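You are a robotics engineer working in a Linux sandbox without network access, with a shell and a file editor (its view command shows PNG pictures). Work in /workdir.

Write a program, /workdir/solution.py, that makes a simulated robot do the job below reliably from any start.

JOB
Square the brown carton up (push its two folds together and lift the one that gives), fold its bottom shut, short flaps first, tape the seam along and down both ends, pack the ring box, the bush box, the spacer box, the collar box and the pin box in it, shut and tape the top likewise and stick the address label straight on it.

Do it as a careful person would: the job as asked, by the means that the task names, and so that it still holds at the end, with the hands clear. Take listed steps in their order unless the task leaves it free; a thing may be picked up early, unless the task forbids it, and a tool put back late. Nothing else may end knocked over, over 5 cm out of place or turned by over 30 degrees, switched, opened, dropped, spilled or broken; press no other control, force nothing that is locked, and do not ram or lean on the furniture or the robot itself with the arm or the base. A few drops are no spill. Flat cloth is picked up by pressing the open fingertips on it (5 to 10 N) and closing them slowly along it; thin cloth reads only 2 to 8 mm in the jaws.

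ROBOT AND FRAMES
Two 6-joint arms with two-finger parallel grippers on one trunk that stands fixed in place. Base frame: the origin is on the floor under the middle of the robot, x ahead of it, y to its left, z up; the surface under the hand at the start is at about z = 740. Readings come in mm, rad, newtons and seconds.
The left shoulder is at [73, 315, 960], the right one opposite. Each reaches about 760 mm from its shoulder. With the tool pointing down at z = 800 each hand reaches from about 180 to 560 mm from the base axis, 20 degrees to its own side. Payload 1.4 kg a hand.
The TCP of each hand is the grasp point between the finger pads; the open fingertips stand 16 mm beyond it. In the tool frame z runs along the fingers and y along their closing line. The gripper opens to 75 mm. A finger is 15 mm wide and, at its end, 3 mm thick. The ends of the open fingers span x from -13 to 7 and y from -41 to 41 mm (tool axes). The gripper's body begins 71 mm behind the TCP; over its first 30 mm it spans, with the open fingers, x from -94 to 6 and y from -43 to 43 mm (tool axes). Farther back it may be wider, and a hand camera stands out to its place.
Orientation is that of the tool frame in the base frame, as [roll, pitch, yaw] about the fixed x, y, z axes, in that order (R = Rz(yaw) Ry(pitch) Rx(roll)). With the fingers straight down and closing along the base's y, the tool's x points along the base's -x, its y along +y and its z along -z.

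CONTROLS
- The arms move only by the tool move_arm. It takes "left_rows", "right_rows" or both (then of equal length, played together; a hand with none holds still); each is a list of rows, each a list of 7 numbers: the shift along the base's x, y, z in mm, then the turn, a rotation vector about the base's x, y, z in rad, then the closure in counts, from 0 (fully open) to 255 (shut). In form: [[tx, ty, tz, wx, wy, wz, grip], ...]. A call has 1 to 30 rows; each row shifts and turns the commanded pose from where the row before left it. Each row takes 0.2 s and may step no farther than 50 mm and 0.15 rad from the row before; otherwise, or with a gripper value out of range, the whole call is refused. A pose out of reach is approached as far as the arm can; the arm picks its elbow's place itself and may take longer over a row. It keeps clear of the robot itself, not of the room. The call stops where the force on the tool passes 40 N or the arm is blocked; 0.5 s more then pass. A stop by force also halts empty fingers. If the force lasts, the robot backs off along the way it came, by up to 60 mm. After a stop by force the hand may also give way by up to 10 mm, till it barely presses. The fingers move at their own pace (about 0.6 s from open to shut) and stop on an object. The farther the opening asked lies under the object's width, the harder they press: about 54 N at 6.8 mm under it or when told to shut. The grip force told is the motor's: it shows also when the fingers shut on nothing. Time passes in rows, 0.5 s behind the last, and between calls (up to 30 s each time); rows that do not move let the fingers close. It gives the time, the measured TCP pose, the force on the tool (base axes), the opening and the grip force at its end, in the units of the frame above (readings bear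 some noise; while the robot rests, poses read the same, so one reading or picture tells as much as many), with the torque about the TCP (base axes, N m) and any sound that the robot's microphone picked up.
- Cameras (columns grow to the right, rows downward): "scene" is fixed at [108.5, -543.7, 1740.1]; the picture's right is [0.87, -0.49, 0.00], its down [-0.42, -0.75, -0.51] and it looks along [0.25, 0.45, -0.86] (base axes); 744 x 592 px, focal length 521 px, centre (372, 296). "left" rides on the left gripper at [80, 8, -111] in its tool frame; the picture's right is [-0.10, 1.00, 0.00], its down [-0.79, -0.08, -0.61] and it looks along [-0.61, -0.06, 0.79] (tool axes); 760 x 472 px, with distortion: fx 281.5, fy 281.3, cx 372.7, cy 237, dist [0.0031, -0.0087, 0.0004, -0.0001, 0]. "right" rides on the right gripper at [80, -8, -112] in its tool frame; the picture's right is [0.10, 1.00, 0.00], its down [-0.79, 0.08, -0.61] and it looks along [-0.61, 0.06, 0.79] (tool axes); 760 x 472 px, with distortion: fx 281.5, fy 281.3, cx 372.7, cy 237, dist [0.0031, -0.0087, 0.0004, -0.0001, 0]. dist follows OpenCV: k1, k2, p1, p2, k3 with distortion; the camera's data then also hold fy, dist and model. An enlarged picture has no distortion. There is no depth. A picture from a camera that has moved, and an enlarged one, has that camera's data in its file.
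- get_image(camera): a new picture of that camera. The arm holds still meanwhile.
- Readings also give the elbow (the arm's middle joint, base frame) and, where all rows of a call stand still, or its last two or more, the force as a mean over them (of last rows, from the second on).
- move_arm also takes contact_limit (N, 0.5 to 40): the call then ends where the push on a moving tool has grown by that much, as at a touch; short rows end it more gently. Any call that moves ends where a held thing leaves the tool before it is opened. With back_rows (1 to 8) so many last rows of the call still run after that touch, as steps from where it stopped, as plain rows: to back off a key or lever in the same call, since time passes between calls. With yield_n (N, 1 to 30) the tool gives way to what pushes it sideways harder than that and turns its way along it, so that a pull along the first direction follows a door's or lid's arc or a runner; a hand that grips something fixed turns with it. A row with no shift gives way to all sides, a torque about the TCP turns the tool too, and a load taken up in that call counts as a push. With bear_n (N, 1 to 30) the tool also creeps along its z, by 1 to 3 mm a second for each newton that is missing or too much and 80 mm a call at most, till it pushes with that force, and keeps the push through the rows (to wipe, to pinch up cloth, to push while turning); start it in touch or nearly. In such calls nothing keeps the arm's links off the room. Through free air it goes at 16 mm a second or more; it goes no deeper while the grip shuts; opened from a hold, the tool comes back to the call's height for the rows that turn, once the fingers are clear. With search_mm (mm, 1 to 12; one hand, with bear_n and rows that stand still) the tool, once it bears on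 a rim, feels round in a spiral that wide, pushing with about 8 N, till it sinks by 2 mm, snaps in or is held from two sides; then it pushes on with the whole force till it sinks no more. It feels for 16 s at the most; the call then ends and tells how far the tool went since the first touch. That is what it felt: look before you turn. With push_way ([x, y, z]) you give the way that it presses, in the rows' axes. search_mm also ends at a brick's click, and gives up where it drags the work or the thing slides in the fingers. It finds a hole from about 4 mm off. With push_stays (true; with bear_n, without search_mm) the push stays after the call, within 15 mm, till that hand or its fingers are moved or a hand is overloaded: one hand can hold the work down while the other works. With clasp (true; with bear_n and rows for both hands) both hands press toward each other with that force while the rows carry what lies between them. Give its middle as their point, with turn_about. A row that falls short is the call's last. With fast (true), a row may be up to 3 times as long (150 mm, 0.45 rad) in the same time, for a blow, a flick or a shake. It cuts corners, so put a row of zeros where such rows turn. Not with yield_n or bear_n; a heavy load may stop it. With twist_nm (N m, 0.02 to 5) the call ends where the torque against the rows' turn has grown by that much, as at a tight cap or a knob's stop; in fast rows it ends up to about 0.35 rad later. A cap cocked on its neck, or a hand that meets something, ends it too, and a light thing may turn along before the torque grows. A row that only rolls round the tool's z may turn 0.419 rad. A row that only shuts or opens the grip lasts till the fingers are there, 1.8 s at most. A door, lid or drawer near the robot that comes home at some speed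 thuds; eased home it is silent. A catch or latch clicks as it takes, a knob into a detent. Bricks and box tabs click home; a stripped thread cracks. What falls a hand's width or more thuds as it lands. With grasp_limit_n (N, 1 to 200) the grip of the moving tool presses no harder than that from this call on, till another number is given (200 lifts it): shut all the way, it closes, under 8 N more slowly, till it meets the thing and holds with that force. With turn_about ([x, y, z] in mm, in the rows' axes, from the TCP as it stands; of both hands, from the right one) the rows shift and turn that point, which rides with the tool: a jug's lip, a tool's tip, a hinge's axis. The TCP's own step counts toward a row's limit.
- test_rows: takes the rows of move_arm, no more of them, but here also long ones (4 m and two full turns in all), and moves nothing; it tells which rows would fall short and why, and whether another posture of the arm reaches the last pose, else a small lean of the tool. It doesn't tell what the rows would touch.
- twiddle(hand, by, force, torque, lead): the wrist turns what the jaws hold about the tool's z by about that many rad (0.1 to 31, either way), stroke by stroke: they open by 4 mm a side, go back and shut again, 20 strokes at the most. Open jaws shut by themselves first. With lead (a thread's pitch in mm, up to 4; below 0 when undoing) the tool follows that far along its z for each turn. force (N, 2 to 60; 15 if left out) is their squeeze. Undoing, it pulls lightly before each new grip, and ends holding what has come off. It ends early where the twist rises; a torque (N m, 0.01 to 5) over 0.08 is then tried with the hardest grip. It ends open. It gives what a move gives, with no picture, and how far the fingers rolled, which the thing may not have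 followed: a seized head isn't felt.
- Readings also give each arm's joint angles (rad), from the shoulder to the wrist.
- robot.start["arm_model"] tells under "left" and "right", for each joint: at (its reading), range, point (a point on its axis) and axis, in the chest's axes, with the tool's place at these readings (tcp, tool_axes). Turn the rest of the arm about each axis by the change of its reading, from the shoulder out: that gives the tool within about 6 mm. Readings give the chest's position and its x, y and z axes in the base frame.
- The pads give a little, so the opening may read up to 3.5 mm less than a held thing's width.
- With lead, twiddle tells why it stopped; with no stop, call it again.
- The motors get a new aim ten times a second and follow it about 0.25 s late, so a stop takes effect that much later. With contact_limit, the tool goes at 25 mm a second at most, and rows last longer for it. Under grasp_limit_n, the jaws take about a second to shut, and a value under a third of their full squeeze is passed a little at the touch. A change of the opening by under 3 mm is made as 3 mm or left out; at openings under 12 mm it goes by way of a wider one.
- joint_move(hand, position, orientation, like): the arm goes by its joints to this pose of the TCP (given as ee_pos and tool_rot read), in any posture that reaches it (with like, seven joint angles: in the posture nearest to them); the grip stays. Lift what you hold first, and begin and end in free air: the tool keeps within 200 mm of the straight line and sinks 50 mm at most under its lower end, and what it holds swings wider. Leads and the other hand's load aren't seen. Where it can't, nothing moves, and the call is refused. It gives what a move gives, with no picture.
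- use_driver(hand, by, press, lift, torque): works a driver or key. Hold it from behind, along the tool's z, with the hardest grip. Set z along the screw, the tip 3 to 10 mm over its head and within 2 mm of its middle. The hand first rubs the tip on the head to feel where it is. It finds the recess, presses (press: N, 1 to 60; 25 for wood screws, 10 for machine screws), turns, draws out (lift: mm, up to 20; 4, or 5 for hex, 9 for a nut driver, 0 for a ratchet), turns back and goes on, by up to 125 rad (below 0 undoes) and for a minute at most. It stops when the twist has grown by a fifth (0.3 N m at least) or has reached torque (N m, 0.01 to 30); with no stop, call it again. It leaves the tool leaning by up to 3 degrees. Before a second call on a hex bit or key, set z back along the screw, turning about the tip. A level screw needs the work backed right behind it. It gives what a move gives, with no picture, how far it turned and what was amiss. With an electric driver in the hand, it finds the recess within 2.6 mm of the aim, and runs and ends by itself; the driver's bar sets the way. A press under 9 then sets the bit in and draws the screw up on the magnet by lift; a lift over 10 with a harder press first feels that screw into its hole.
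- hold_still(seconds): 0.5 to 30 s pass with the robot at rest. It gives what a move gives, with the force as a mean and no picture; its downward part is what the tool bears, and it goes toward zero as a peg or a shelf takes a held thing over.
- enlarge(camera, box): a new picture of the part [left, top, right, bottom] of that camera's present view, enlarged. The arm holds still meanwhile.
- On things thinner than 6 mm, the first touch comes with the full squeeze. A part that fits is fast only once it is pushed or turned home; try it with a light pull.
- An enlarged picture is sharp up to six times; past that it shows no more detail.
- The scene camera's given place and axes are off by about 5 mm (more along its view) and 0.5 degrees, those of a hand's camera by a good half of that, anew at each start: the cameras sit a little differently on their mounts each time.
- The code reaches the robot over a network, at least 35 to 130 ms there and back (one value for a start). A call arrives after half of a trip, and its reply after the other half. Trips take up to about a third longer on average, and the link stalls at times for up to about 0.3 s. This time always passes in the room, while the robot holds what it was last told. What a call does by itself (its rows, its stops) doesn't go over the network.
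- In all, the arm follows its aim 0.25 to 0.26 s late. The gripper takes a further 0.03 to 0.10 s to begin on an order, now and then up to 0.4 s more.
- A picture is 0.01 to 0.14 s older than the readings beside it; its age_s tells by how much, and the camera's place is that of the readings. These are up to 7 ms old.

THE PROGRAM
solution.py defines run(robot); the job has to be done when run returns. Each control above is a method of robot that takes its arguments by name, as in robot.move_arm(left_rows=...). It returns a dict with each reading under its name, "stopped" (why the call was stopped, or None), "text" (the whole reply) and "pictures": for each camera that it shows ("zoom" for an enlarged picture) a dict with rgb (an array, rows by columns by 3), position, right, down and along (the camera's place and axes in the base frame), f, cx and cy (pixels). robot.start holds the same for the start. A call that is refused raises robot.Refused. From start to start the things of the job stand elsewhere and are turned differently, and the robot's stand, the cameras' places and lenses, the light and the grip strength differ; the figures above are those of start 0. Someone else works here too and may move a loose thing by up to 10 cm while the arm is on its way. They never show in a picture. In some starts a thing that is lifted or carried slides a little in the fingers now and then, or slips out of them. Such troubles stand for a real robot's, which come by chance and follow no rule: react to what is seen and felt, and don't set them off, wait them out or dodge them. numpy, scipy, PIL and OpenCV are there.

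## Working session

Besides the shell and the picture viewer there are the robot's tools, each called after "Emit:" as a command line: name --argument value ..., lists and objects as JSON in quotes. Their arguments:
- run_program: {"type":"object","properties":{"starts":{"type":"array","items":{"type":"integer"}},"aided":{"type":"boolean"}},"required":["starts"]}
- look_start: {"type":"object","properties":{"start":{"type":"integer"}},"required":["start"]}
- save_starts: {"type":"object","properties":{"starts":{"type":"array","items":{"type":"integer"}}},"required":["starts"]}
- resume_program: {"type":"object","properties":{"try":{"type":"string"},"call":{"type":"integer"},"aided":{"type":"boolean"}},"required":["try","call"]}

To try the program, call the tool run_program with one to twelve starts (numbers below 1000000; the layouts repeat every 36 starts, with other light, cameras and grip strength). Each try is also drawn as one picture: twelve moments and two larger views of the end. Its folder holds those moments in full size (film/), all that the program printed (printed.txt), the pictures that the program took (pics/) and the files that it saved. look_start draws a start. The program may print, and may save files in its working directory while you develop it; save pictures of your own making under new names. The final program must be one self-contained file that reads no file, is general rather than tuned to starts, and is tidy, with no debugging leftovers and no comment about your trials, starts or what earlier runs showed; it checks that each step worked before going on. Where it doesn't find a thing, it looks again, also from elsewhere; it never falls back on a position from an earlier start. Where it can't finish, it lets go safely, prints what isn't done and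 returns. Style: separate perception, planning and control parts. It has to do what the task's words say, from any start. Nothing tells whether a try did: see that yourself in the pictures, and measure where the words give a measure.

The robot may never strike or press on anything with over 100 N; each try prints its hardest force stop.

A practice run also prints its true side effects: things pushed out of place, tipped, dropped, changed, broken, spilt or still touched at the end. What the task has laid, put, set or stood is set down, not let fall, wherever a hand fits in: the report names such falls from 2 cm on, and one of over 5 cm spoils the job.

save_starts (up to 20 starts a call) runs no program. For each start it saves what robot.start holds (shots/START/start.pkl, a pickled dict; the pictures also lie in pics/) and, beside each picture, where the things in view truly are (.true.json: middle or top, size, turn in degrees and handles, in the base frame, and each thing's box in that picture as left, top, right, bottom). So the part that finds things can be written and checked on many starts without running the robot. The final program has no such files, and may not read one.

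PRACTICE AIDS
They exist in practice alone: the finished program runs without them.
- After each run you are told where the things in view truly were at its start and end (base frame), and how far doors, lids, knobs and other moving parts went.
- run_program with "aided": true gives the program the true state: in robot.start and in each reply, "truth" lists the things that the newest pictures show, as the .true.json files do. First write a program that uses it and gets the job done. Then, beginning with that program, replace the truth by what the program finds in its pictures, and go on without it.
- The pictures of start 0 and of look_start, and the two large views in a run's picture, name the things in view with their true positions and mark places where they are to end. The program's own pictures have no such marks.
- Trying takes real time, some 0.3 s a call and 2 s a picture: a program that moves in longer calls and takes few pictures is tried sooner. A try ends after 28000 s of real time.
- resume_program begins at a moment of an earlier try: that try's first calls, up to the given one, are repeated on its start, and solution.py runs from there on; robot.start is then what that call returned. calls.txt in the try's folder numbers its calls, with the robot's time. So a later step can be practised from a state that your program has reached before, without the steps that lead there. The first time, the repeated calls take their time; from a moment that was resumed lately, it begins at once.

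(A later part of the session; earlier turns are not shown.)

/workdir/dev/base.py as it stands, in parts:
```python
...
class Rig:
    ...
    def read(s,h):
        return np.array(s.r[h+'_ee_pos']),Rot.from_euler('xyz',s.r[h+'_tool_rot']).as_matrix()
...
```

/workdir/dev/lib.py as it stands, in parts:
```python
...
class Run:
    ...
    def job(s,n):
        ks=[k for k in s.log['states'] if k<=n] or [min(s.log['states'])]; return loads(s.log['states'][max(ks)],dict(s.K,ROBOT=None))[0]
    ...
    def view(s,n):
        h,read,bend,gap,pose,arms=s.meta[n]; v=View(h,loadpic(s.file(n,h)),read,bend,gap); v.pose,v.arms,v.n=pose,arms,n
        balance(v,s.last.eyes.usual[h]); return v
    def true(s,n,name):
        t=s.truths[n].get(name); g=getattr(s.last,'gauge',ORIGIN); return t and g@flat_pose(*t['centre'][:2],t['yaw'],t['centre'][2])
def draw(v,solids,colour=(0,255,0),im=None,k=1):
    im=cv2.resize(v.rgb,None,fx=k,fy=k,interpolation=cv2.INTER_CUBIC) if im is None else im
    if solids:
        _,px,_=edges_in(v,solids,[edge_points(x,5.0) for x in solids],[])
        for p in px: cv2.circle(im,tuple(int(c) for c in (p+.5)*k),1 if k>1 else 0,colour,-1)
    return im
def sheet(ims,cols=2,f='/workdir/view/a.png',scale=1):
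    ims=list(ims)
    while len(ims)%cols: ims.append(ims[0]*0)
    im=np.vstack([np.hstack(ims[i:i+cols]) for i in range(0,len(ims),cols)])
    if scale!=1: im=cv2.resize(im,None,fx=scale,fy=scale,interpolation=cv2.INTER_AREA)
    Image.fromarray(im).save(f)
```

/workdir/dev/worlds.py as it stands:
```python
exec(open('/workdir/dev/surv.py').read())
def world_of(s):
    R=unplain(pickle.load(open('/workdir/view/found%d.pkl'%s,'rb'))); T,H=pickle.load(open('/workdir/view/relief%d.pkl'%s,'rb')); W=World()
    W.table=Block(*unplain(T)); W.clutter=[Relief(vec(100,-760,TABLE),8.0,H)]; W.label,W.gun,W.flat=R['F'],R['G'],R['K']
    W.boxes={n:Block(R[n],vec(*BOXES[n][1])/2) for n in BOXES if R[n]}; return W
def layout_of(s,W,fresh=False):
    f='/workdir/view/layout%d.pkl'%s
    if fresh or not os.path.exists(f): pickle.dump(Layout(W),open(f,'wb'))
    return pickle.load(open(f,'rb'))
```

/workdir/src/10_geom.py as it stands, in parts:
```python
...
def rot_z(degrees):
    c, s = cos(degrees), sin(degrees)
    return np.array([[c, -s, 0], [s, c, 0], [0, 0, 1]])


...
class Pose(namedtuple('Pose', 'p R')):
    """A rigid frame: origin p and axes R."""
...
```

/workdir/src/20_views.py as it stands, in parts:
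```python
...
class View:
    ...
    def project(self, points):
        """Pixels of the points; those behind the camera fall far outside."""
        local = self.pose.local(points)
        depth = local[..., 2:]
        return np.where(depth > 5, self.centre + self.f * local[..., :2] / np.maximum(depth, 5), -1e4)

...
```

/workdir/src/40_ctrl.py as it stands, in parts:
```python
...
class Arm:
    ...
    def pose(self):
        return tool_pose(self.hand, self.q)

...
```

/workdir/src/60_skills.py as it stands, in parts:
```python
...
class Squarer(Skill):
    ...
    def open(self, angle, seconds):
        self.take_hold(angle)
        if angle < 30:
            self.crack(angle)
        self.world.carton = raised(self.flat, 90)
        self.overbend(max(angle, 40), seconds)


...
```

View /workdir/view/a.png

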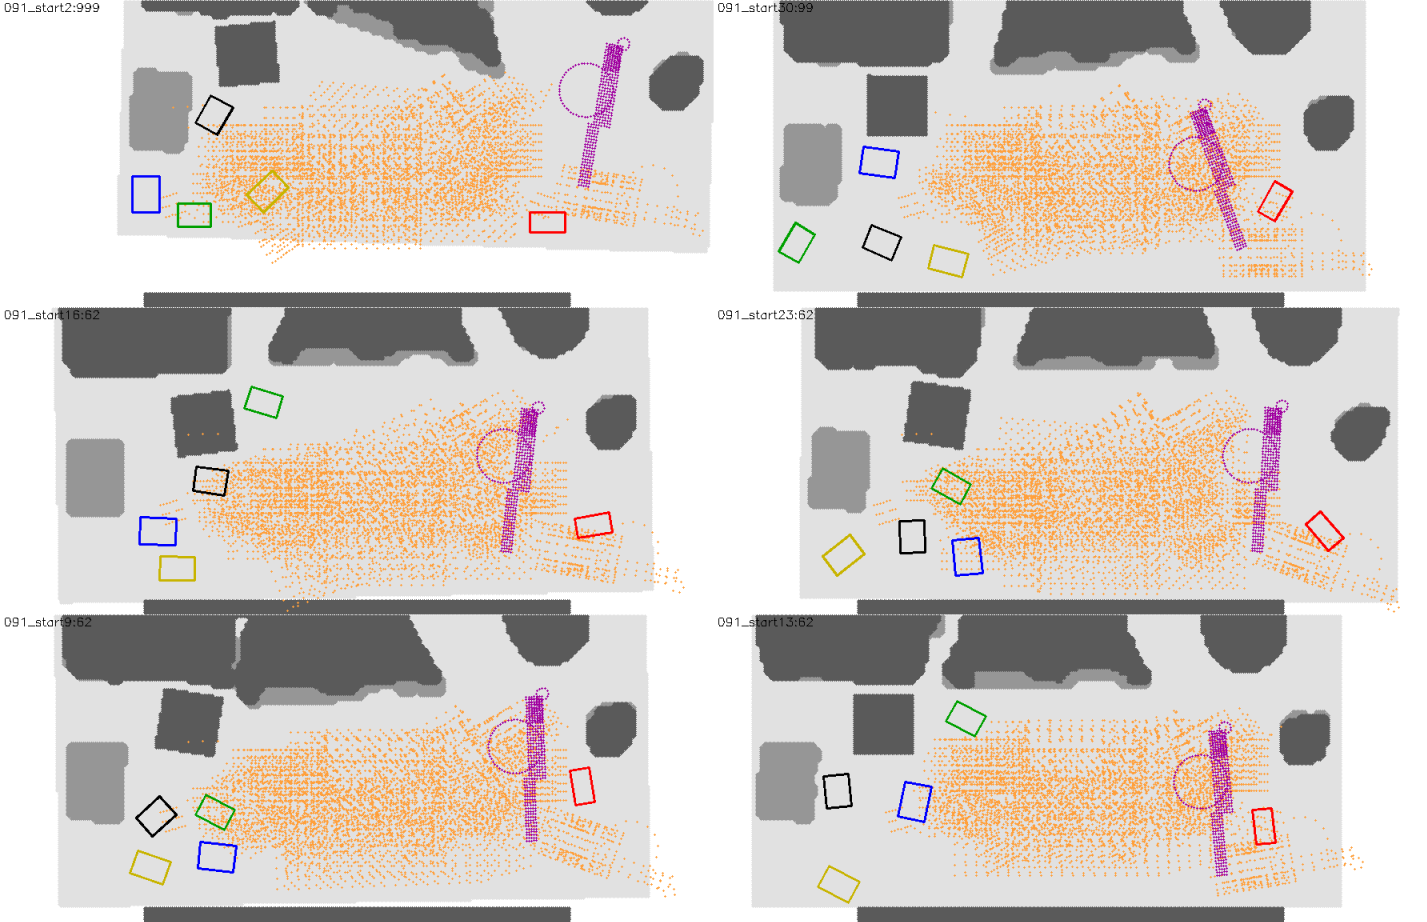

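```bash
cd /workdir && cat dev/t27.py; cat src/55_eyes.py | sed -n 1,105p; sed -n 126,179p src/55_eyes.py; ls shots | wc -l
```

```text
exec(open('/workdir/dev/worlds.py').read())
rooms=[]
_bp=best_place
def best_place(world,wanted,spans,carton,*works):
    p=_bp(world,wanted,spans,carton,*works); F=world.fixtures(); rooms.append('%s%s'%(p.astype(int).tolist(),[round(w(p).room(F)) for w in works])); return p
for s in map(int,sys.argv[1:]):
    W=world_of(s); W.carton=raised(W.flat,FLAT); t=time.time(); rooms.clear()
    try: L=Layout(W); print(s,*[r.replace(' ','') for r in rooms],L.gun_rest.p[:2].astype(int),'%.0fs'%(time.time()-t),flush=True)
    except Trouble as e: print(s,*rooms,e)


# =============================================================================
# Control: looking at things
# =============================================================================

SURVEY = ((35, 7, 84, 76, 86, -18), (30, -14, 129, 9, 114, -64), (21, -10, 103, 49, 81, -11), (10, 5, 135, -35, 75, 100),
          (-7, 18, 82, 74, 122, 98), (2, 11, 72, 75, 91, 2), (2, -2, 100, 80, 90, -2), (4, 23, 70, 78, 58, -77),
          (-8, 33, 59, 71, 83, -58), (-20, 2, 130, -15, 55, -100), (-45, 20, 68, 74, 75, -97), (-46, 6, 100, 70, 45, -64),
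          (-29, 11, 76, 73, 85, -14), (-38, 3, 96, 78, 90, -20), (-39, -16, 125, 27, 43, 41))     # postures over the table
SEARCH_SPOTS = [vec(x, y, TABLE + 20) for x in (330, 540) for y in (-480, -250, 0, 250, 480)]


class Eyes:
    """Points the hands' cameras at things and keeps the world up to date."""

    def __init__(self, mover):
        self.mover, self.rig, self.world = mover, mover.rig, mover.world
        self.lenses, self.usual = {}, {}        # each hand's camera, and the table's tint in its pictures
        self.sure = False                       # whether the carton is as the world has it

    def survey(self):
        """Look over the whole table, learn the arms' faults from the pictures and find everything."""
        rig, world, views = self.rig, self.world, []
        for left, right in zip(SURVEY, SURVEY[::-1]):
            self.mover.travel(left=tool_pose('left', vec(*left)), right=tool_pose('right', vec(*right)))
            views += rig.look(*SIDE)
        faults, sights = calibrate(views)
        for hand in SIDE:
            rig[hand].correct(faults[hand])
            own = [view for view in views if view.hand == hand]
            self.lenses[hand], self.usual[hand] = Lens(own[0].mount, own[0].f), table_tint(own)
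        for i, view in enumerate(views):
            other = views[i ^ 1]
            view.arms = arm_solids(other.hand, other.read + faults[other.hand][:6], other.gap)
            balance(view, self.usual[view.hand])
        world.carton = self.search('flat carton', find_flat, views)
        world.label = self.search('label', find_label, views)
        world.gun = self.search('tape gun', find_gun, views)
        feeder = feeder_solids(world.label)
        boxes = {name: find_box(views, name, hiders=feeder) for name in BOXES}
        world.boxes = {name: box for name, box in boxes.items() if box}
        known = [solid for solids in world.things().values() for solid in solids]
        world.table = find_table(views, known)
        world.clutter = [find_relief(views, sights, world.table, known)]
        for name in BOXES.keys() - world.boxes.keys():
            world.boxes[name] = self.search(name, lambda views: find_box(views, name, hiders=world.solids()))

    def look(self, *hands):
        views = self.rig.look(*hands)
        for view in views:
            view.arms = body_solids(self.rig[OTHER[view.hand]].body)
            balance(view, self.usual[view.hand])
        return views

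    def watch(self, points, facing, distance, hands, earlier=()):
        """Views of the points from places other than those of the earlier views."""
        rig, goals, shunned = self.rig, {}, [view.pose.p for view in earlier]
        bodies = {hand: rig[hand].body for hand in SIDE}
        for hand in hands:
            solids = self.world.solids() + (body_solids(bodies[OTHER[hand]]) if OTHER[hand] in goals or len(hands) == 1 else [])
            goals[hand] = lookout(bodies[hand], self.lenses[hand], points, facing, solids, distance, shunned)
            bodies[hand] = bodies[hand]._replace(q=solve_arm(hand, goals[hand])[0])
            shunned.append((goals[hand] @ self.lenses[hand].mount).p)
        self.mover.travel(**goals)
        return self.look(*hands)

    def free_hands(self):
        return [hand for hand in SIDE if not self.rig[hand].carried]

    def watch_spot(self, spot, reach=70.0, earlier=()):
        """A view from above of the place round a spot."""
        hands = sorted(self.free_hands(), key=lambda hand: -SIDE[hand] * spot[1])[:1]
        return self.watch(spot + patch((-reach, -reach), (reach, reach), reach / 2), UP, 210 + reach, hands, earlier)

    def search(self, name, find, views=(), near=None):
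        """What find makes of the views, or else of more views from all over the table."""
        thing, views = views and find(views), []
        for spot in sorted(SEARCH_SPOTS, key=lambda spot: -spot[1] if near is None else norm(spot - near)):
            if thing:
                break
            views += self.watch_spot(spot, 110)
            thing = find(views[-3:])
        if not thing:
            raise Trouble('the %s is not to be seen' % name)
        return thing

    def locate(self, name, find, spot, reach, views=()):
        """What find(views, region) makes of the place where a thing was last seen, or else of the whole table."""
        region = region_around(spot, 130)
        thing, views = views and find(views, region), []
        while not thing and len(views) < 3:
            views += self.watch_spot(spot, reach, views)
            thing = find(views, region)
        return thing or self.search(name, lambda views: find(views, BENCH), views, spot)

    def locate_box(self, name, views=()):
        world = self.world
        before, hiders = world.boxes[name].pose, world.solids(name)
        box = self.locate(name, lambda views, region: find_box(views, name, region, hiders), before.p, 70, views)
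        world.boxes[name] = box._replace(pose=flat_pose(*box.pose.p[:2], before.yaw + wrap(box.pose.yaw - before.yaw, 180), box.pose.p[2]))

    def locate_gun(self):
        self.world.gun = self.locate('tape gun', find_gun, self.world.gun.at(90, 10, 0), 100)

    def locate_carton(self, *guesses, **loose):
        """Find the opened carton near one of the guesses. Gives the views that showed it."""
        world, views = self.world, []
        guesses = guesses or [world.carton]
        points = np.vstack([panel.corners[:4] for name, panel in world.carton.panels().items() for _ in range(1 + 2 * ('upper' in name))])
        middle = world.carton.pose.p
        facing = (points - middle) / np.linalg.norm(points - middle, axis=1, keepdims=True) + 0.7 * UP
        for attempt in range(3):
            views += self.watch(points + 0.06 * (points - middle), facing, 410, self.free_hands(), views)
            carton, fit = find_carton(views, guesses, loose, world.solids('carton'))
            if fit > 0.78 - 0.08 * attempt:
                world.carton, self.sure = carton, True
                self.check_boxes(views)
                return views
            if not attempt:
                guesses = [guess.moved(guess.place + shift) for guess in guesses[::1 + len(guesses) // 4]
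                           for shift in product((0, -50, 50), (0, -50, 50), (0, -20, 20))]
        raise Trouble('the carton is not as expected')

    def locate_lying(self):
        """Find the carton as it lies, anywhere from flat to past square."""
        flat = flat_frame(self.world.carton)
        self.locate_carton(*[raised(flat, angle) for angle in np.arange(FLAT, 120, 8)], shear=10)

    def locate_flaps(self):
        carton = self.world.carton
        others = [carton.bent(near=angle, far=angle) for angle in (50, 90) if carton.upper['near'] > HALF_SHUT]
        return self.locate_carton(carton, *others, shear=3, **dict.fromkeys(FLAP_TURN, 16))

    def tints_at(self, points, facing, hand, views):
        """The tints of points on a face; where the views do not show it, the hand looks at it."""
        more = []
        while face_tints(views + more, points, facing) is None:
            if len(more) == 3:
                raise Trouble('the carton cannot be seen well')
            more += self.watch(points.reshape(-1, 3), facing, 280, [hand], more)
        return face_tints(views + more, points, facing)

    def taped(self):
        """Whether tape holds the flaps shut all along the seam and goes on down both ends."""
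        views = self.locate_flaps()
        return (min(self.world.carton.upper[name] for name in SIDES) > 62
                and all(tape_share(self.tints_at(*place, views)) > 0.8 for place in tape_places(self.world.carton)))

    def make_sure(self):
        """Find the carton anew if there has been trouble since it was last seen."""
        if not self.sure:
            self.locate_flaps()

    def check_boxes(self, views):
        """Find anew each box that the views do not show where it was."""
        for name, box in list(self.world.boxes.items()):
            if colour_at(views, box.pose.at(box_ends(box.half)), BOXES[name][0], self.world.solids(name), 1.0).mean() < 0.35:
                self.locate_box(name)
36
```

```bash
cd /workdir && cat dev/worlds.py; sed -n 55,175p src/24_things.py; cat src/50_moves.py
```

```text
exec(open('/workdir/dev/surv.py').read())
def world_of(s):
    R=unplain(pickle.load(open('/workdir/view/found%d.pkl'%s,'rb'))); T,H=pickle.load(open('/workdir/view/relief%d.pkl'%s,'rb')); W=World()
    W.table=Block(*unplain(T)); W.clutter=[Relief(vec(100,-760,TABLE),8.0,H)]; W.label,W.gun,W.flat=R['F'],R['G'],R['K']
    W.boxes={n:Block(R[n],vec(*BOXES[n][1])/2) for n in BOXES if R[n]}; return W
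def layout_of(s,W,fresh=False):
    f='/workdir/view/layout%d.pkl'%s
    if fresh or not os.path.exists(f): pickle.dump(Layout(W),open(f,'wb'))
    return pickle.load(open(f,'rb'))
    red = [likeness(sample(view.tints, pixels[view.shows(pixels)]), 'red').mean() for pixels in (inside, outside)]
    return slid(values) if abs(values[0]) < 10 and abs(values[1]) < 4 and red[0] > red[1] + 0.4 else None


def box_on_table(place, size):
    return Block(flat_pose(*place, TABLE + size[2] / 2), vec(*size) / 2)


def box_ends(half):
    """Points on the coloured ends of a box's top."""
    x, y, z = half
    end = patch((0.58 * x, 3 - y), (x - 3, y - 3), 3)
    return np.vstack([end, -end]) + z * UP


def find_box(views, name, region=BENCH, hiders=()):
    """The box as a block whose x is its longer level side."""
    colour, size = BOXES[name]
    x, y, top = size[0] / 2, size[1] / 2, TABLE + size[2]
    pattern = [(top, colour, 0.8, box_ends((x, y, 0))), (top, colour, -0.5, frame_around(x, y)),
               (top, 'white', 0.35, patch((-0.4 * x, 6 - y), (0.4 * x, y - 6), 3))]
    place = found(views, pattern, lambda place: [box_on_table(place, size)], np.arange(0, 180, 7.5), region, hiders, 0.5)
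    return None if place is None else box_on_table(place, size)


def find_gun(views, region=BENCH):
    """The frame of the tape gun as it lies on its side."""
    top = TABLE + GUN_HEIGHT + 26
    pattern = [(top, 'red', 0.4, ring((0, 0, 0), 24, 24)), (top, 'tape', 0.3, ring((0, 0, 0), 45, 36)),
               (top - 10, 'red', 0.4, patch((-54, -4), (54, 4)) - GUN_ROLL)]

    def frame(place):
        return flat_pose(*place, TABLE + GUN_HEIGHT) @ Pose(-GUN_ROLL, np.eye(3))

    place = found(views, pattern, lambda place: gun_faces(frame(place)), np.arange(-180, 180, 4.0), region, turns=(0, -4, 4, -8, 8))
    return None if place is None else frame(place)


def find_label(views, region=BENCH):
    """The frame of the label on its feeder, x away from its free end."""
    sides = patch((-25, 44), (75, 54))
    pattern = [(LABEL_HEIGHT, 'white', 0.8, patch((-52, -34), (52, 34))),
               (LABEL_HEIGHT, 'dark', 0.5, np.vstack([sides, sides * (1, -1, 1), patch((63, -50), (80, 50))]))]
    place = found(views, pattern, lambda place: [Block(flat_pose(*place, LABEL_HEIGHT), LABEL_HALF)],
                  np.arange(-90, 90, 4.0), region)
    return None if place is None else flat_pose(*place, LABEL_HEIGHT)


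def find_stuck_label(views, carton):
    """The frame of the label on the carton's top."""
    top = carton.seam.p[2]
    pattern = [(top, 'white', 1.0, patch((-52, -34), (52, 34))), (top, 'white', -0.5, frame_around(57, 38))]
    place = found(views, pattern, lambda place: [Block(flat_pose(*place, top), LABEL_HALF)], np.arange(-90, 90, 4.0),
                  region_around(carton.seam.p, 90), least=0.4)
    return None if place is None else flat_pose(*place, top)


def table_edge(views, hiders, middle, way, length, reach):
    """The line (a point, and its yaw) near middle and about along way where the table's colour ends most clearly."""
    across = np.cross(UP, way)
    steps, offsets = np.arange(-length / 2, length / 2, 8.0), np.arange(-reach - 50, reach + 51, 2.0)
    points = middle + steps[:, None, None] * way + offsets[:, None] * across
    total, count = 0, 1.0
    for view in views:
        pixels = view.project(points)
        shown = view.shows(pixels) & ~hidden(view.pose.p, points, view.arms + hiders)
        tints, both = sample(view.tints, pixels) * (2, 2, 1), (shown[:, 4:] & shown[:, :-4])[..., None]
        total, count = total + both * np.clip(tints[:, 4:] - tints[:, :-4], -0.15, 0.15), count + both
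    change, rows = total / count, np.arange(len(steps))[:, None]
    columns = np.flatnonzero(np.abs(offsets[2:-2]) <= reach)
    options = []
    for turn in np.arange(-4, 4.1, 0.2):
        line = change[rows, columns + np.rint(steps * sin(turn) / 2).astype(int)[:, None]]
        parts = sum(np.linalg.norm(part.sum(axis=0), axis=-1) ** 0.5 for part in np.array_split(line, 6))
        options.append((parts.max(), offsets[2:-2][columns[parts.argmax()]], turn))
    _, offset, turn = max(options)
    return middle + offset * across, turn


def find_table(views, known):
    """The table's top as a thin block."""
    hiders = [solid._replace(half=solid.half + 8) for solid in known + STAND if isinstance(solid, Block)]
    front, yaw = table_edge(views, hiders, vec(240, 0, TABLE), vec(0, 1, 0), 1040, 140)
    frame = Pose(front, rot_z(yaw))
    left, right = (frame.local(table_edge(views, hiders, frame.at(190, y, 0), frame.R[:, 0], 340, 120)[0])[1]
                   for y in (600, -600))
    return block(frame, (0, right, -30), (900, left, 0))


def on_table(table, points):
    """How far within the table's edges the points lie."""
    return (table.half - np.abs(table.pose.local(points)))[..., :2].min(axis=-1)


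def find_relief(views, sights, table, known):
    """Whatever else stands on the table: as high as no bare table and no feature is seen through it."""
    corner, cell = vec(100, -760, TABLE), 8.0
    grid = level_grid(corner, (940, 760), TABLE, cell)
    suspect = (colour_at(views, grid, 'table') < 0.25) & (on_table(table, grid) > 12)
    for solid in known:
        suspect &= solid.distance(grid + (0, 0, solid.pose.p[2] - TABLE)) > 24
    standing = ndimage.binary_opening(suspect, np.ones((3, 3)))
    heights, (parts, count) = np.zeros(standing.shape), ndimage.label(standing)
    areas = np.bincount(parts[standing], minlength=count + 1)
    standing &= areas[parts] > 25
    bare = [cv2.erode(np.uint8(likeness(view.tints, 'table') * (view.tints[..., 2] < 0.12) > 0.7) & view.usable, np.ones((7, 7)))
            for view in views]
    for level in (12, 24, 40, 56, 72, 88, 104, 128, 160, 200, 250, 320):
        heights[standing] = level
        points = grid[standing] + level * UP
        standing[standing] = sum(sample(mask, view.project(points), cv2.INTER_NEAREST) * ~hidden(view.pose.p, points, view.arms)
                                 for view, mask in zip(views, bare)) < 2
        standing &= ((np.bincount(parts[standing], minlength=count + 1) > 0.6 * areas) | (areas > 400))[parts]
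    eyes, points = sights
    line = (points + np.linspace(0.01, 0.6, 70)[:, None, None] * (eyes - points) - corner).reshape(-1, 3)
    index = np.rint(line[:, :2] / cell).astype(int)
    inside = ((index >= 0) & (index < heights.shape)).all(axis=1)
    ceiling = np.full(heights.shape, np.inf)
    np.minimum.at(ceiling, tuple(index[inside].T), line[inside, 2])
    heights = np.minimum(heights, np.maximum(ndimage.grey_closing(ndimage.minimum_filter(ceiling, 3), 6) + cell, 12))
    return Relief(corner, cell, ndimage.grey_dilation(ndimage.grey_opening(heights, 3), footprint=ndimage.generate_binary_structure(2, 1)))


# =============================================================================
# Control: moves that know the room
# =============================================================================

ASIDE = vec(-45, 10, 95, 45, 88, 50)        # a posture out of the other hand's way


def pressing(force, tool_point=TIP):
    return lambda pose: wrench(pose, force, tool_point)


class Mover:
    """Moves the arms among the things on the table."""

    def __init__(self, rig, world):
        self.rig, self.world = rig, world

    def around(self, hand, *left_out):
        """What a hand has to keep clear of."""
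        return self.world.solids(*left_out) + body_solids(self.rig[OTHER[hand]].body)

    def travel(self, **goals):
        """Take free hands to their goals by ways that touch nothing."""
        rig = self.rig
        for hand in goals:
            if not rig[hand].homed:
                rig.home(hand)
        postures = {hand: solve_arm(hand, goal)[0] for hand, goal in goals.items()}
        if len(goals) == 2:
            ways = {hand: plan_way(rig[hand].body, q, self.world.solids()) for hand, q in postures.items()}
            if all(ways.values()) and self.keep_apart(ways):
                return self.check(rig.swing(**ways))
        for hand in sorted(goals, key=lambda hand: -room_at(hand, postures[hand], body_points(rig[hand].body), self.around(hand))):
            way = self.way(hand, postures[hand])
            if not way and len(goals) == 1 and not rig[OTHER[hand]].torque.any():
                self.check(rig.swing(**{OTHER[hand]: self.way(OTHER[hand], ASIDE) or [rig[OTHER[hand]].body.q]}))
                way = self.way(hand, postures[hand])
            if not way:
                raise Trouble('no free way for the %s hand' % hand)
            self.check(rig.swing(**{hand: way}))

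    def way(self, hand, posture):
        body, solids = self.rig[hand].body, self.around(hand)
        return plan_way(body, posture, solids) or plan_way(body, posture, solids, 10.0)

    def keep_apart(self, ways):
        """Whether the arms stay apart if they go their ways at once."""
        lines = {}
        for hand, way in ways.items():
            body = self.rig[hand].body
            lines[hand] = [body._replace(q=q) for a, b in zip([body.q] + way, way) for q in joint_line(a, b)]
        on_tool = body_points(lines['left'][0])
        for share in np.linspace(0, 0.999, 14):
            left, right = (lines[hand][int(share * len(lines[hand]))] for hand in SIDE)
            if clearance(arm_points('left', left.q, on_tool), body_solids(right)) < 35:
                return False
        return True

    def move(self, *arguments, **routes):
        self.check(self.rig.move(*arguments, **routes))

    def check(self, went_through):
        if not went_through:
            raise Stopped(self.rig.stopped)

    def stand_aside(self, *hands):
        self.travel(**{hand: tool_pose(hand, ASIDE) for hand in hands})

    def back_off(self, hand):
        """Take a hand away from whatever it is close to."""
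        arm, solids = self.rig[hand], self.around(hand)
        on_tool = body_points(arm.body)

        def room(pose):
            q, spare = solve_arm(hand, pose)
            return min(room_at(hand, q, on_tool, solids), 25) + 3 * min(spare - 2, 0)

        if room(arm.aim) < 20:
            ways = [unit(way) for way in product((-1, 0, 1), (-1, 0, 1), (0, 1)) if any(way)] + [-arm.aim.R[:, 2]]
            way = max(ways, key=lambda way: sum(room(arm.aim.shifted(far * way)) for far in (8, 16, 30, 50)) - 3 * way @ arm.aim.R[:, 2])
            self.rig.move(50, **{hand: arm.aim.shifted(50 * way)})

    def recover(self):
        """Get both hands into free air and in step with the robot's command."""
        for hand in SIDE:
            self.back_off(hand)
        for hand in SIDE:
            if not self.rig[hand].homed:
                self.rig.home(hand)

    def carry(self, path):
        """Clasp the carton's end walls between the hands and take it along the path."""
        rig, carton = self.rig, self.world.carton
        clasps = {}
        for hand in SIDE:
            clasps[hand], room = best_clasp(hand, carton, path, self.world.solids('carton'))
            if room < -12:
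                raise Trouble('the %s hand cannot clasp the carton' % hand)

        def both(*frames, off=0.0):
            return {hand: [frame @ off_wall(hand, clasp, off) for frame in frames] for hand, clasp in clasps.items()}

        def squeezing(hand):
            inward = clasps[hand].R.T @ vec(0, -SIDE[hand] * SQUEEZE, 0)
            return lambda pose: wrench(pose, pose.R @ inward + 0.6 * UP, TIP)

        push = {hand: squeezing(hand) for hand in SIDE}
        rig.jaws(left=CLASP_GAP, right=CLASP_GAP)
        self.travel(**{hand: poses[0] for hand, poses in both(path[0], off=28).items()})
        self.move(60, **both(path[0], off=7))
        rig.settle(*SIDE)
        self.move(30, push=push, rest=2, **both(path[0]))
        self.move(85, 25, push=push, **both(*path[1:-1]))
        self.move(35, 20, push=push, **both(path[-1]))
        self.world.carton = carton.at(path[-1])
        self.move(30, rest=1, **both(path[-1], off=3))
        self.move(80, **both(path[-1], off=28))
```

```bash
cd /workdir && cat > dev/t42.py <<'E'
exec(open('/workdir/dev/lib.py').read())
ims=[]
for run,n in(('091_start13',84),('091_start13',88),('091_start16',103),('091_start16',138)):
    r=Run(run); v=r.view(n); j=r.job(n); b=j.world.boxes['collar box']; t=r.true(n,'collar box')
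    im=draw(v,[b],k=3); im=draw(v,[b._replace(pose=t@Pose(np.zeros(3),rot_z(90)))],(255,0,0),im,3); c=(v.project(b.pose.p)*3).astype(int); im=np.pad(im,((300,300),(300,300),(0,0)))
    ims.append(im[c[1]+60:c[1]+540,c[0]+10:c[0]+590])
sheet(ims,2)
E
python3 dev/t42.py; grep -n "^def found" -A32 src/22_fitting.py; grep -n "^def fit_edges" -A45 src/22_fitting.py
```

```text
177:def fit_edges(views, build, start, leeway, hiders=(), reaches=(8, 6, 4, 3, 2, 2), step=8.0):
178-    """The values near start for which the solids build(values) lie on the views' edges. Reaches are in mm."""
179-    values, leeway = np.array(start, float), np.asarray(leeway, float)
180-    samples = [edge_points(solid, step) for solid in build(values)]
181-
182-    def points_for(trial):
183-        return np.vstack([solid.pose.at(rows[:, :3]) for solid, rows in zip(build(trial), samples)])
184-
185-    for reach in reaches:
186-        solids, points = build(values), points_for(values)
187-        moved = np.array([points_for(values + nudge) for nudge in 0.1 * np.eye(len(values))])
188-        rates, misses, weights, widths = [], [], [], []
189-        for view in views:
190-            index, pixels, across = edges_in(view, solids, samples, hiders)
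191-            if len(index) < 4:
192-                continue
193-            width = max(2.0, reach * view.f / np.median(view.pose.local(points[index])[:, 2]))
194-            offsets = np.linspace(-width, width, 2 * int(width * 2) + 1)
195-            strength = edge_strengths(view, pixels, across, offsets)
196-            inner = strength[:, 1:-1]
197-            peaks = (inner >= strength[:, :-2]) & (inner > strength[:, 2:])
198-            merit = peaks * ramp(inner, 0.04, 0.3) * np.exp(-(offsets[1:-1] / width) ** 2)
199-            rows, best = np.arange(len(index)), merit.argmax(axis=1)
200-            a, b, c = (strength[rows, best + k] for k in range(3))
201-            misses.append(offsets[best + 1] + (offsets[1] - offsets[0]) * np.clip((c - a) / (2 * (2 * b - a - c) + 1e-9), -1, 1))
202-            rates.append(10 * ((view.project(moved[:, index]) - pixels) * across).sum(axis=-1).T)
203-            weights.append(merit[rows, best])
204-            widths.append(np.full(len(index), width))
205-        if not rates:
206-            break
207-        rates, misses, weights, widths = (np.concatenate(part) for part in (rates, misses, weights, widths))
208-        change = np.zeros(len(values))
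209-        for _ in range(4):
210-            trust = 0.1 * weights / (1 + (3 * (misses - rates @ change) / widths) ** 2)
211-            change = np.linalg.solve(rates.T @ (rates * trust[:, None]) + np.diag(leeway ** -2),
212-                                     rates.T @ (trust * misses) + (start - values) / leeway ** 2)
213-        values += change
214-    return values
```

View /workdir/view/a.png

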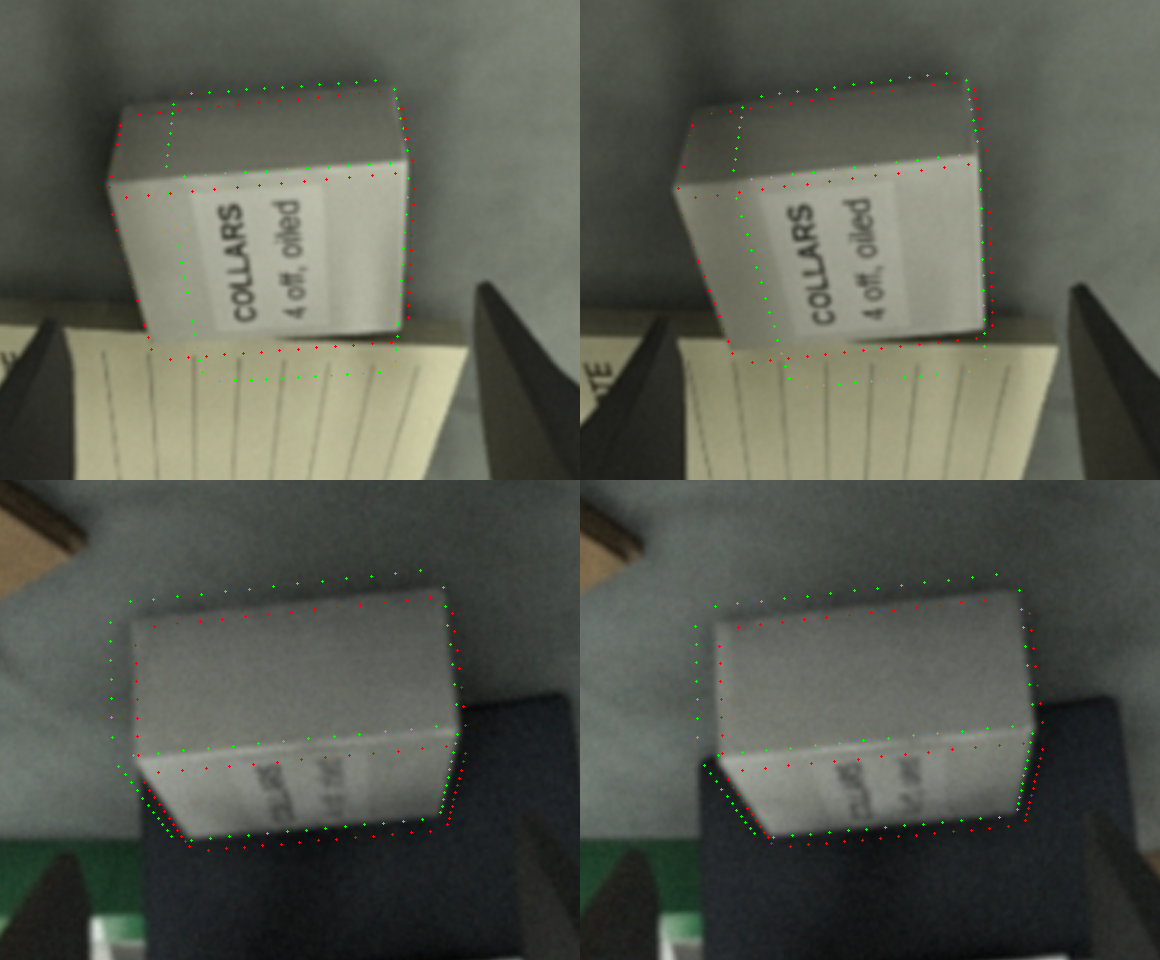

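```bash
cd /workdir && sed -n 1,43p src/24_things.py; sed -n 1,112p src/22_fitting.py
```

```text
# =============================================================================
# Perception: the things on the table
# =============================================================================

BOXES = {'ring box': ('blue', (72, 54, 40)), 'bush box': ('yellow', (70, 48, 34)), 'spacer box': ('green', (66, 46, 30)),
         'collar box': ('white', (64, 50, 32)), 'pin box': ('red', (70, 40, 28))}
BENCH = (vec(190, -660), vec(760, 660))        # where things are looked for


def region_around(point, reach):
    return point[:2] - reach, point[:2] + reach


def found(views, pattern, build, yaws, region, hiders=(), least=0.6, turns=(0,)):
    """The place (x, y, yaw) of a thing that shows as a pattern of colours and has the edges of build(place)."""
    best = (0, None)
    for score, start in best_matches(views, pattern, *region, yaws):
        if score > max(least, best[0] - 1) and clearance(build(start)[0].pose.p[None], hiders) > 4:
            for turn in turns:
                place = fit_edges(views, build, start + (0, 0, turn), (10, 10, 10), hiders)
                support, count = edge_support(views, build(place), hiders)
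                best = max(best, ((score + support) * (support > 0.4 and count > 12), place), key=lambda option: option[0])
    return best[1]


def find_flat(views, region=BENCH):
    """The carton as it lies flat."""
    middle = vec(0, -85, 0)
    pattern = [(TABLE + 10, 'card', 1.0, patch((-132, -200), (132, 200), 8)), (TABLE + 10, 'card', -1.0, frame_around(137, 205))]

    def frame(place):
        return flat_pose(*place) @ Pose(-middle, np.eye(3))

    place = found(views, pattern, lambda place: flat_solids(frame(place)), np.arange(-60, 61, 2.0), region)
    return None if place is None else find_carton(views, [raised(frame(place), FLAT)], {'shear': 0.5})[0]


def gun_faces(gun):
    """The parts of the gun that show clear edges."""
    return gun_solids(gun)[:3] + [drum(gun, GUN_ROLL, 36, 27)]



# =============================================================================
# Perception: colours, and shapes fitted to edges
# =============================================================================

HUES = {'card': (-51, 22, 0.17, 0.62), 'tape': (-60, 20, 0.55, 3), 'yellow': (-80, 20, 0.6, 3),
        'red': (-4, 22, 0.45, 3), 'blue': (142, 28, 0.35, 3), 'green': (-157, 28, 0.35, 3)}     # hue, give, saturations


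def ramp(values, low, high):
    return np.clip((values - low) / (high - low), 0, 1)


def raw_tints(view):
    """Red to green, blue to green and brightness of each pixel, as logarithms."""
    red, green, blue = cv2.split(np.log(cv2.GaussianBlur(view.rgb, (0, 0), 0.8).astype(np.float32) + 6))
    return cv2.merge([red - green, blue - green, green])


def table_samples(view):
    """The tints of pixels that may show bare table."""
    pixels = np.mgrid[4:view.rgb.shape[1]:6, 4:view.rgb.shape[0]:6].reshape(2, -1).T
    places, tints = view.on_level(pixels, TABLE), sample(raw_tints(view), pixels)
    return tints[view.shows(pixels) & (np.abs(places[:, 0] - 450) < 200) & (np.abs(places[:, 1]) < 560)
                 & (np.hypot(tints[:, 0], tints[:, 1] + 0.08) < 0.25)]


def table_tint(views):
    return np.median(np.vstack([table_samples(view) for view in views]), axis=0)


def balance(view, usual):
    """Measure the view's tints from the table's, which is about the usual one."""
    samples, grey = table_samples(view), usual
    for width in (1.5, 1.0, 0.8, 0.8):
        weights = np.exp(-0.5 * (((samples - grey) / (width * vec(0.07, 0.08, 0.2))) ** 2).sum(axis=1))
        grey = (weights @ samples + 10 * usual) / (weights.sum() + 10)
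    view.tints = raw_tints(view) - grey.astype(np.float32)
    view.shades = cv2.GaussianBlur(view.rgb.astype(np.float32), (0, 0), 0.6) / np.float32(math.exp(grey[2]))


def likeness(tints, colour):
    """How much tints are of the named colour, from 0 to 1."""
    saturation, light = np.hypot(tints[..., 0], tints[..., 1]), tints[..., 2]
    if colour == 'white':
        return ramp(saturation, 0.22, 0.12) * ramp(light, 0.08, 0.25)
    if colour == 'dark':
        return ramp(saturation, 0.4, 0.25) * ramp(light, -0.25, -0.45)
    if colour == 'table':
        return ramp(saturation, 0.13, 0.08) * ramp(np.abs(light + 0.08), 0.38, 0.28)
    hue, give, least, most = HUES[colour]
    off = np.abs(wrap(np.degrees(np.arctan2(tints[..., 1], tints[..., 0])) - hue))
    return ramp(off, 1.4 * give, 0.7 * give) * ramp(saturation, 0.7 * least, 1.2 * least) * ramp(saturation, 1.2 * most, 0.85 * most)


def hidden(eye, points, solids):
    """Which of the points the solids hide from the eye."""
    out = np.zeros(points.shape[:-1], bool)
    short = 1 - 2.5 / np.linalg.norm(points - eye, axis=-1)
    for solid in (solid for solid in solids if not isinstance(solid, Relief)):
        half = solid.half if isinstance(solid, Block) else vec(0.85 * solid.radius, 0.85 * solid.radius, solid.half)
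        half, start = half - np.minimum(0.6, half / 2), solid.pose.local(eye)
        way = solid.pose.local(points) - start
        way[np.abs(way) < 1e-9] = 1e-9
        a, b = (-half - start) / way, (half - start) / way
        out |= np.maximum(np.minimum(a, b).max(axis=-1), 0) < np.minimum(np.maximum(a, b).min(axis=-1), short)
    return out


def colour_at(views, points, colour, hiders=(), unseen=0.0):
    """The mean likeness to a colour of each point, over the views that show it."""
    total, weight = np.full(points.shape[:-1], 0.02 * unseen), np.full(points.shape[:-1], 0.02)
    for view in views:
        pixels, sight = view.project(points), view.pose.p - points
        distance = np.linalg.norm(sight, axis=-1)
        good = view.shows(pixels) * ramp(sight[..., 2] / distance, 0.2, 0.8) * np.minimum(400 / distance, 1.3)
        good *= ~hidden(view.pose.p, points, hiders + view.arms) if hiders else 1
        total += good * likeness(sample(view.tints, pixels), colour)
        weight += good
    return total / weight


def level_grid(low, high, z, step):
    x, y = np.mgrid[low[0]:high[0]:step, low[1]:high[1]:step]
    return np.stack([x, y, np.full(x.shape, float(z))], axis=-1)


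def patch(low, high, step=4.0):
    return level_grid(low, np.add(high, 0.1), 0, step).reshape(-1, 3)


def frame_around(half_x, half_y):
    """Points in a band round a rectangle."""
    points = patch((-half_x - 13, -half_y - 13), (half_x + 13, half_y + 13))
    return points[(np.abs(points[:, 0]) > half_x + 4) | (np.abs(points[:, 1]) > half_y + 4)]


def best_matches(views, pattern, low, high, yaws, count=5, step=3.0):
    """The places (x, y, yaw) between low and high where the table best shows a pattern.

    The pattern lists patches: their height, colour, weight and points."""
    border = step * int(max(np.linalg.norm(points, axis=1).max() for *_, points in pattern) / step + 2)
    grid = {z: level_grid(np.subtract(low, border), np.add(high, border), z, step) for z, *_ in pattern}
    maps = {key: colour_at(views, grid[key[0]], key[1]).astype(np.float32) for key in {part[:2] for part in pattern}}
    reach, scores = int(border / step), []
    for yaw in yaws:
        score = 0
        for z, colour, weight, points in pattern:
            stencil = np.zeros((2 * reach + 1,) * 2, np.float32)
            np.add.at(stencil, tuple(np.rint(points @ rot_z(yaw).T / step + reach).astype(int).T[:2]), weight / len(points))
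            score = score + cv2.matchTemplate(maps[z, colour], stencil, cv2.TM_CCORR)
```

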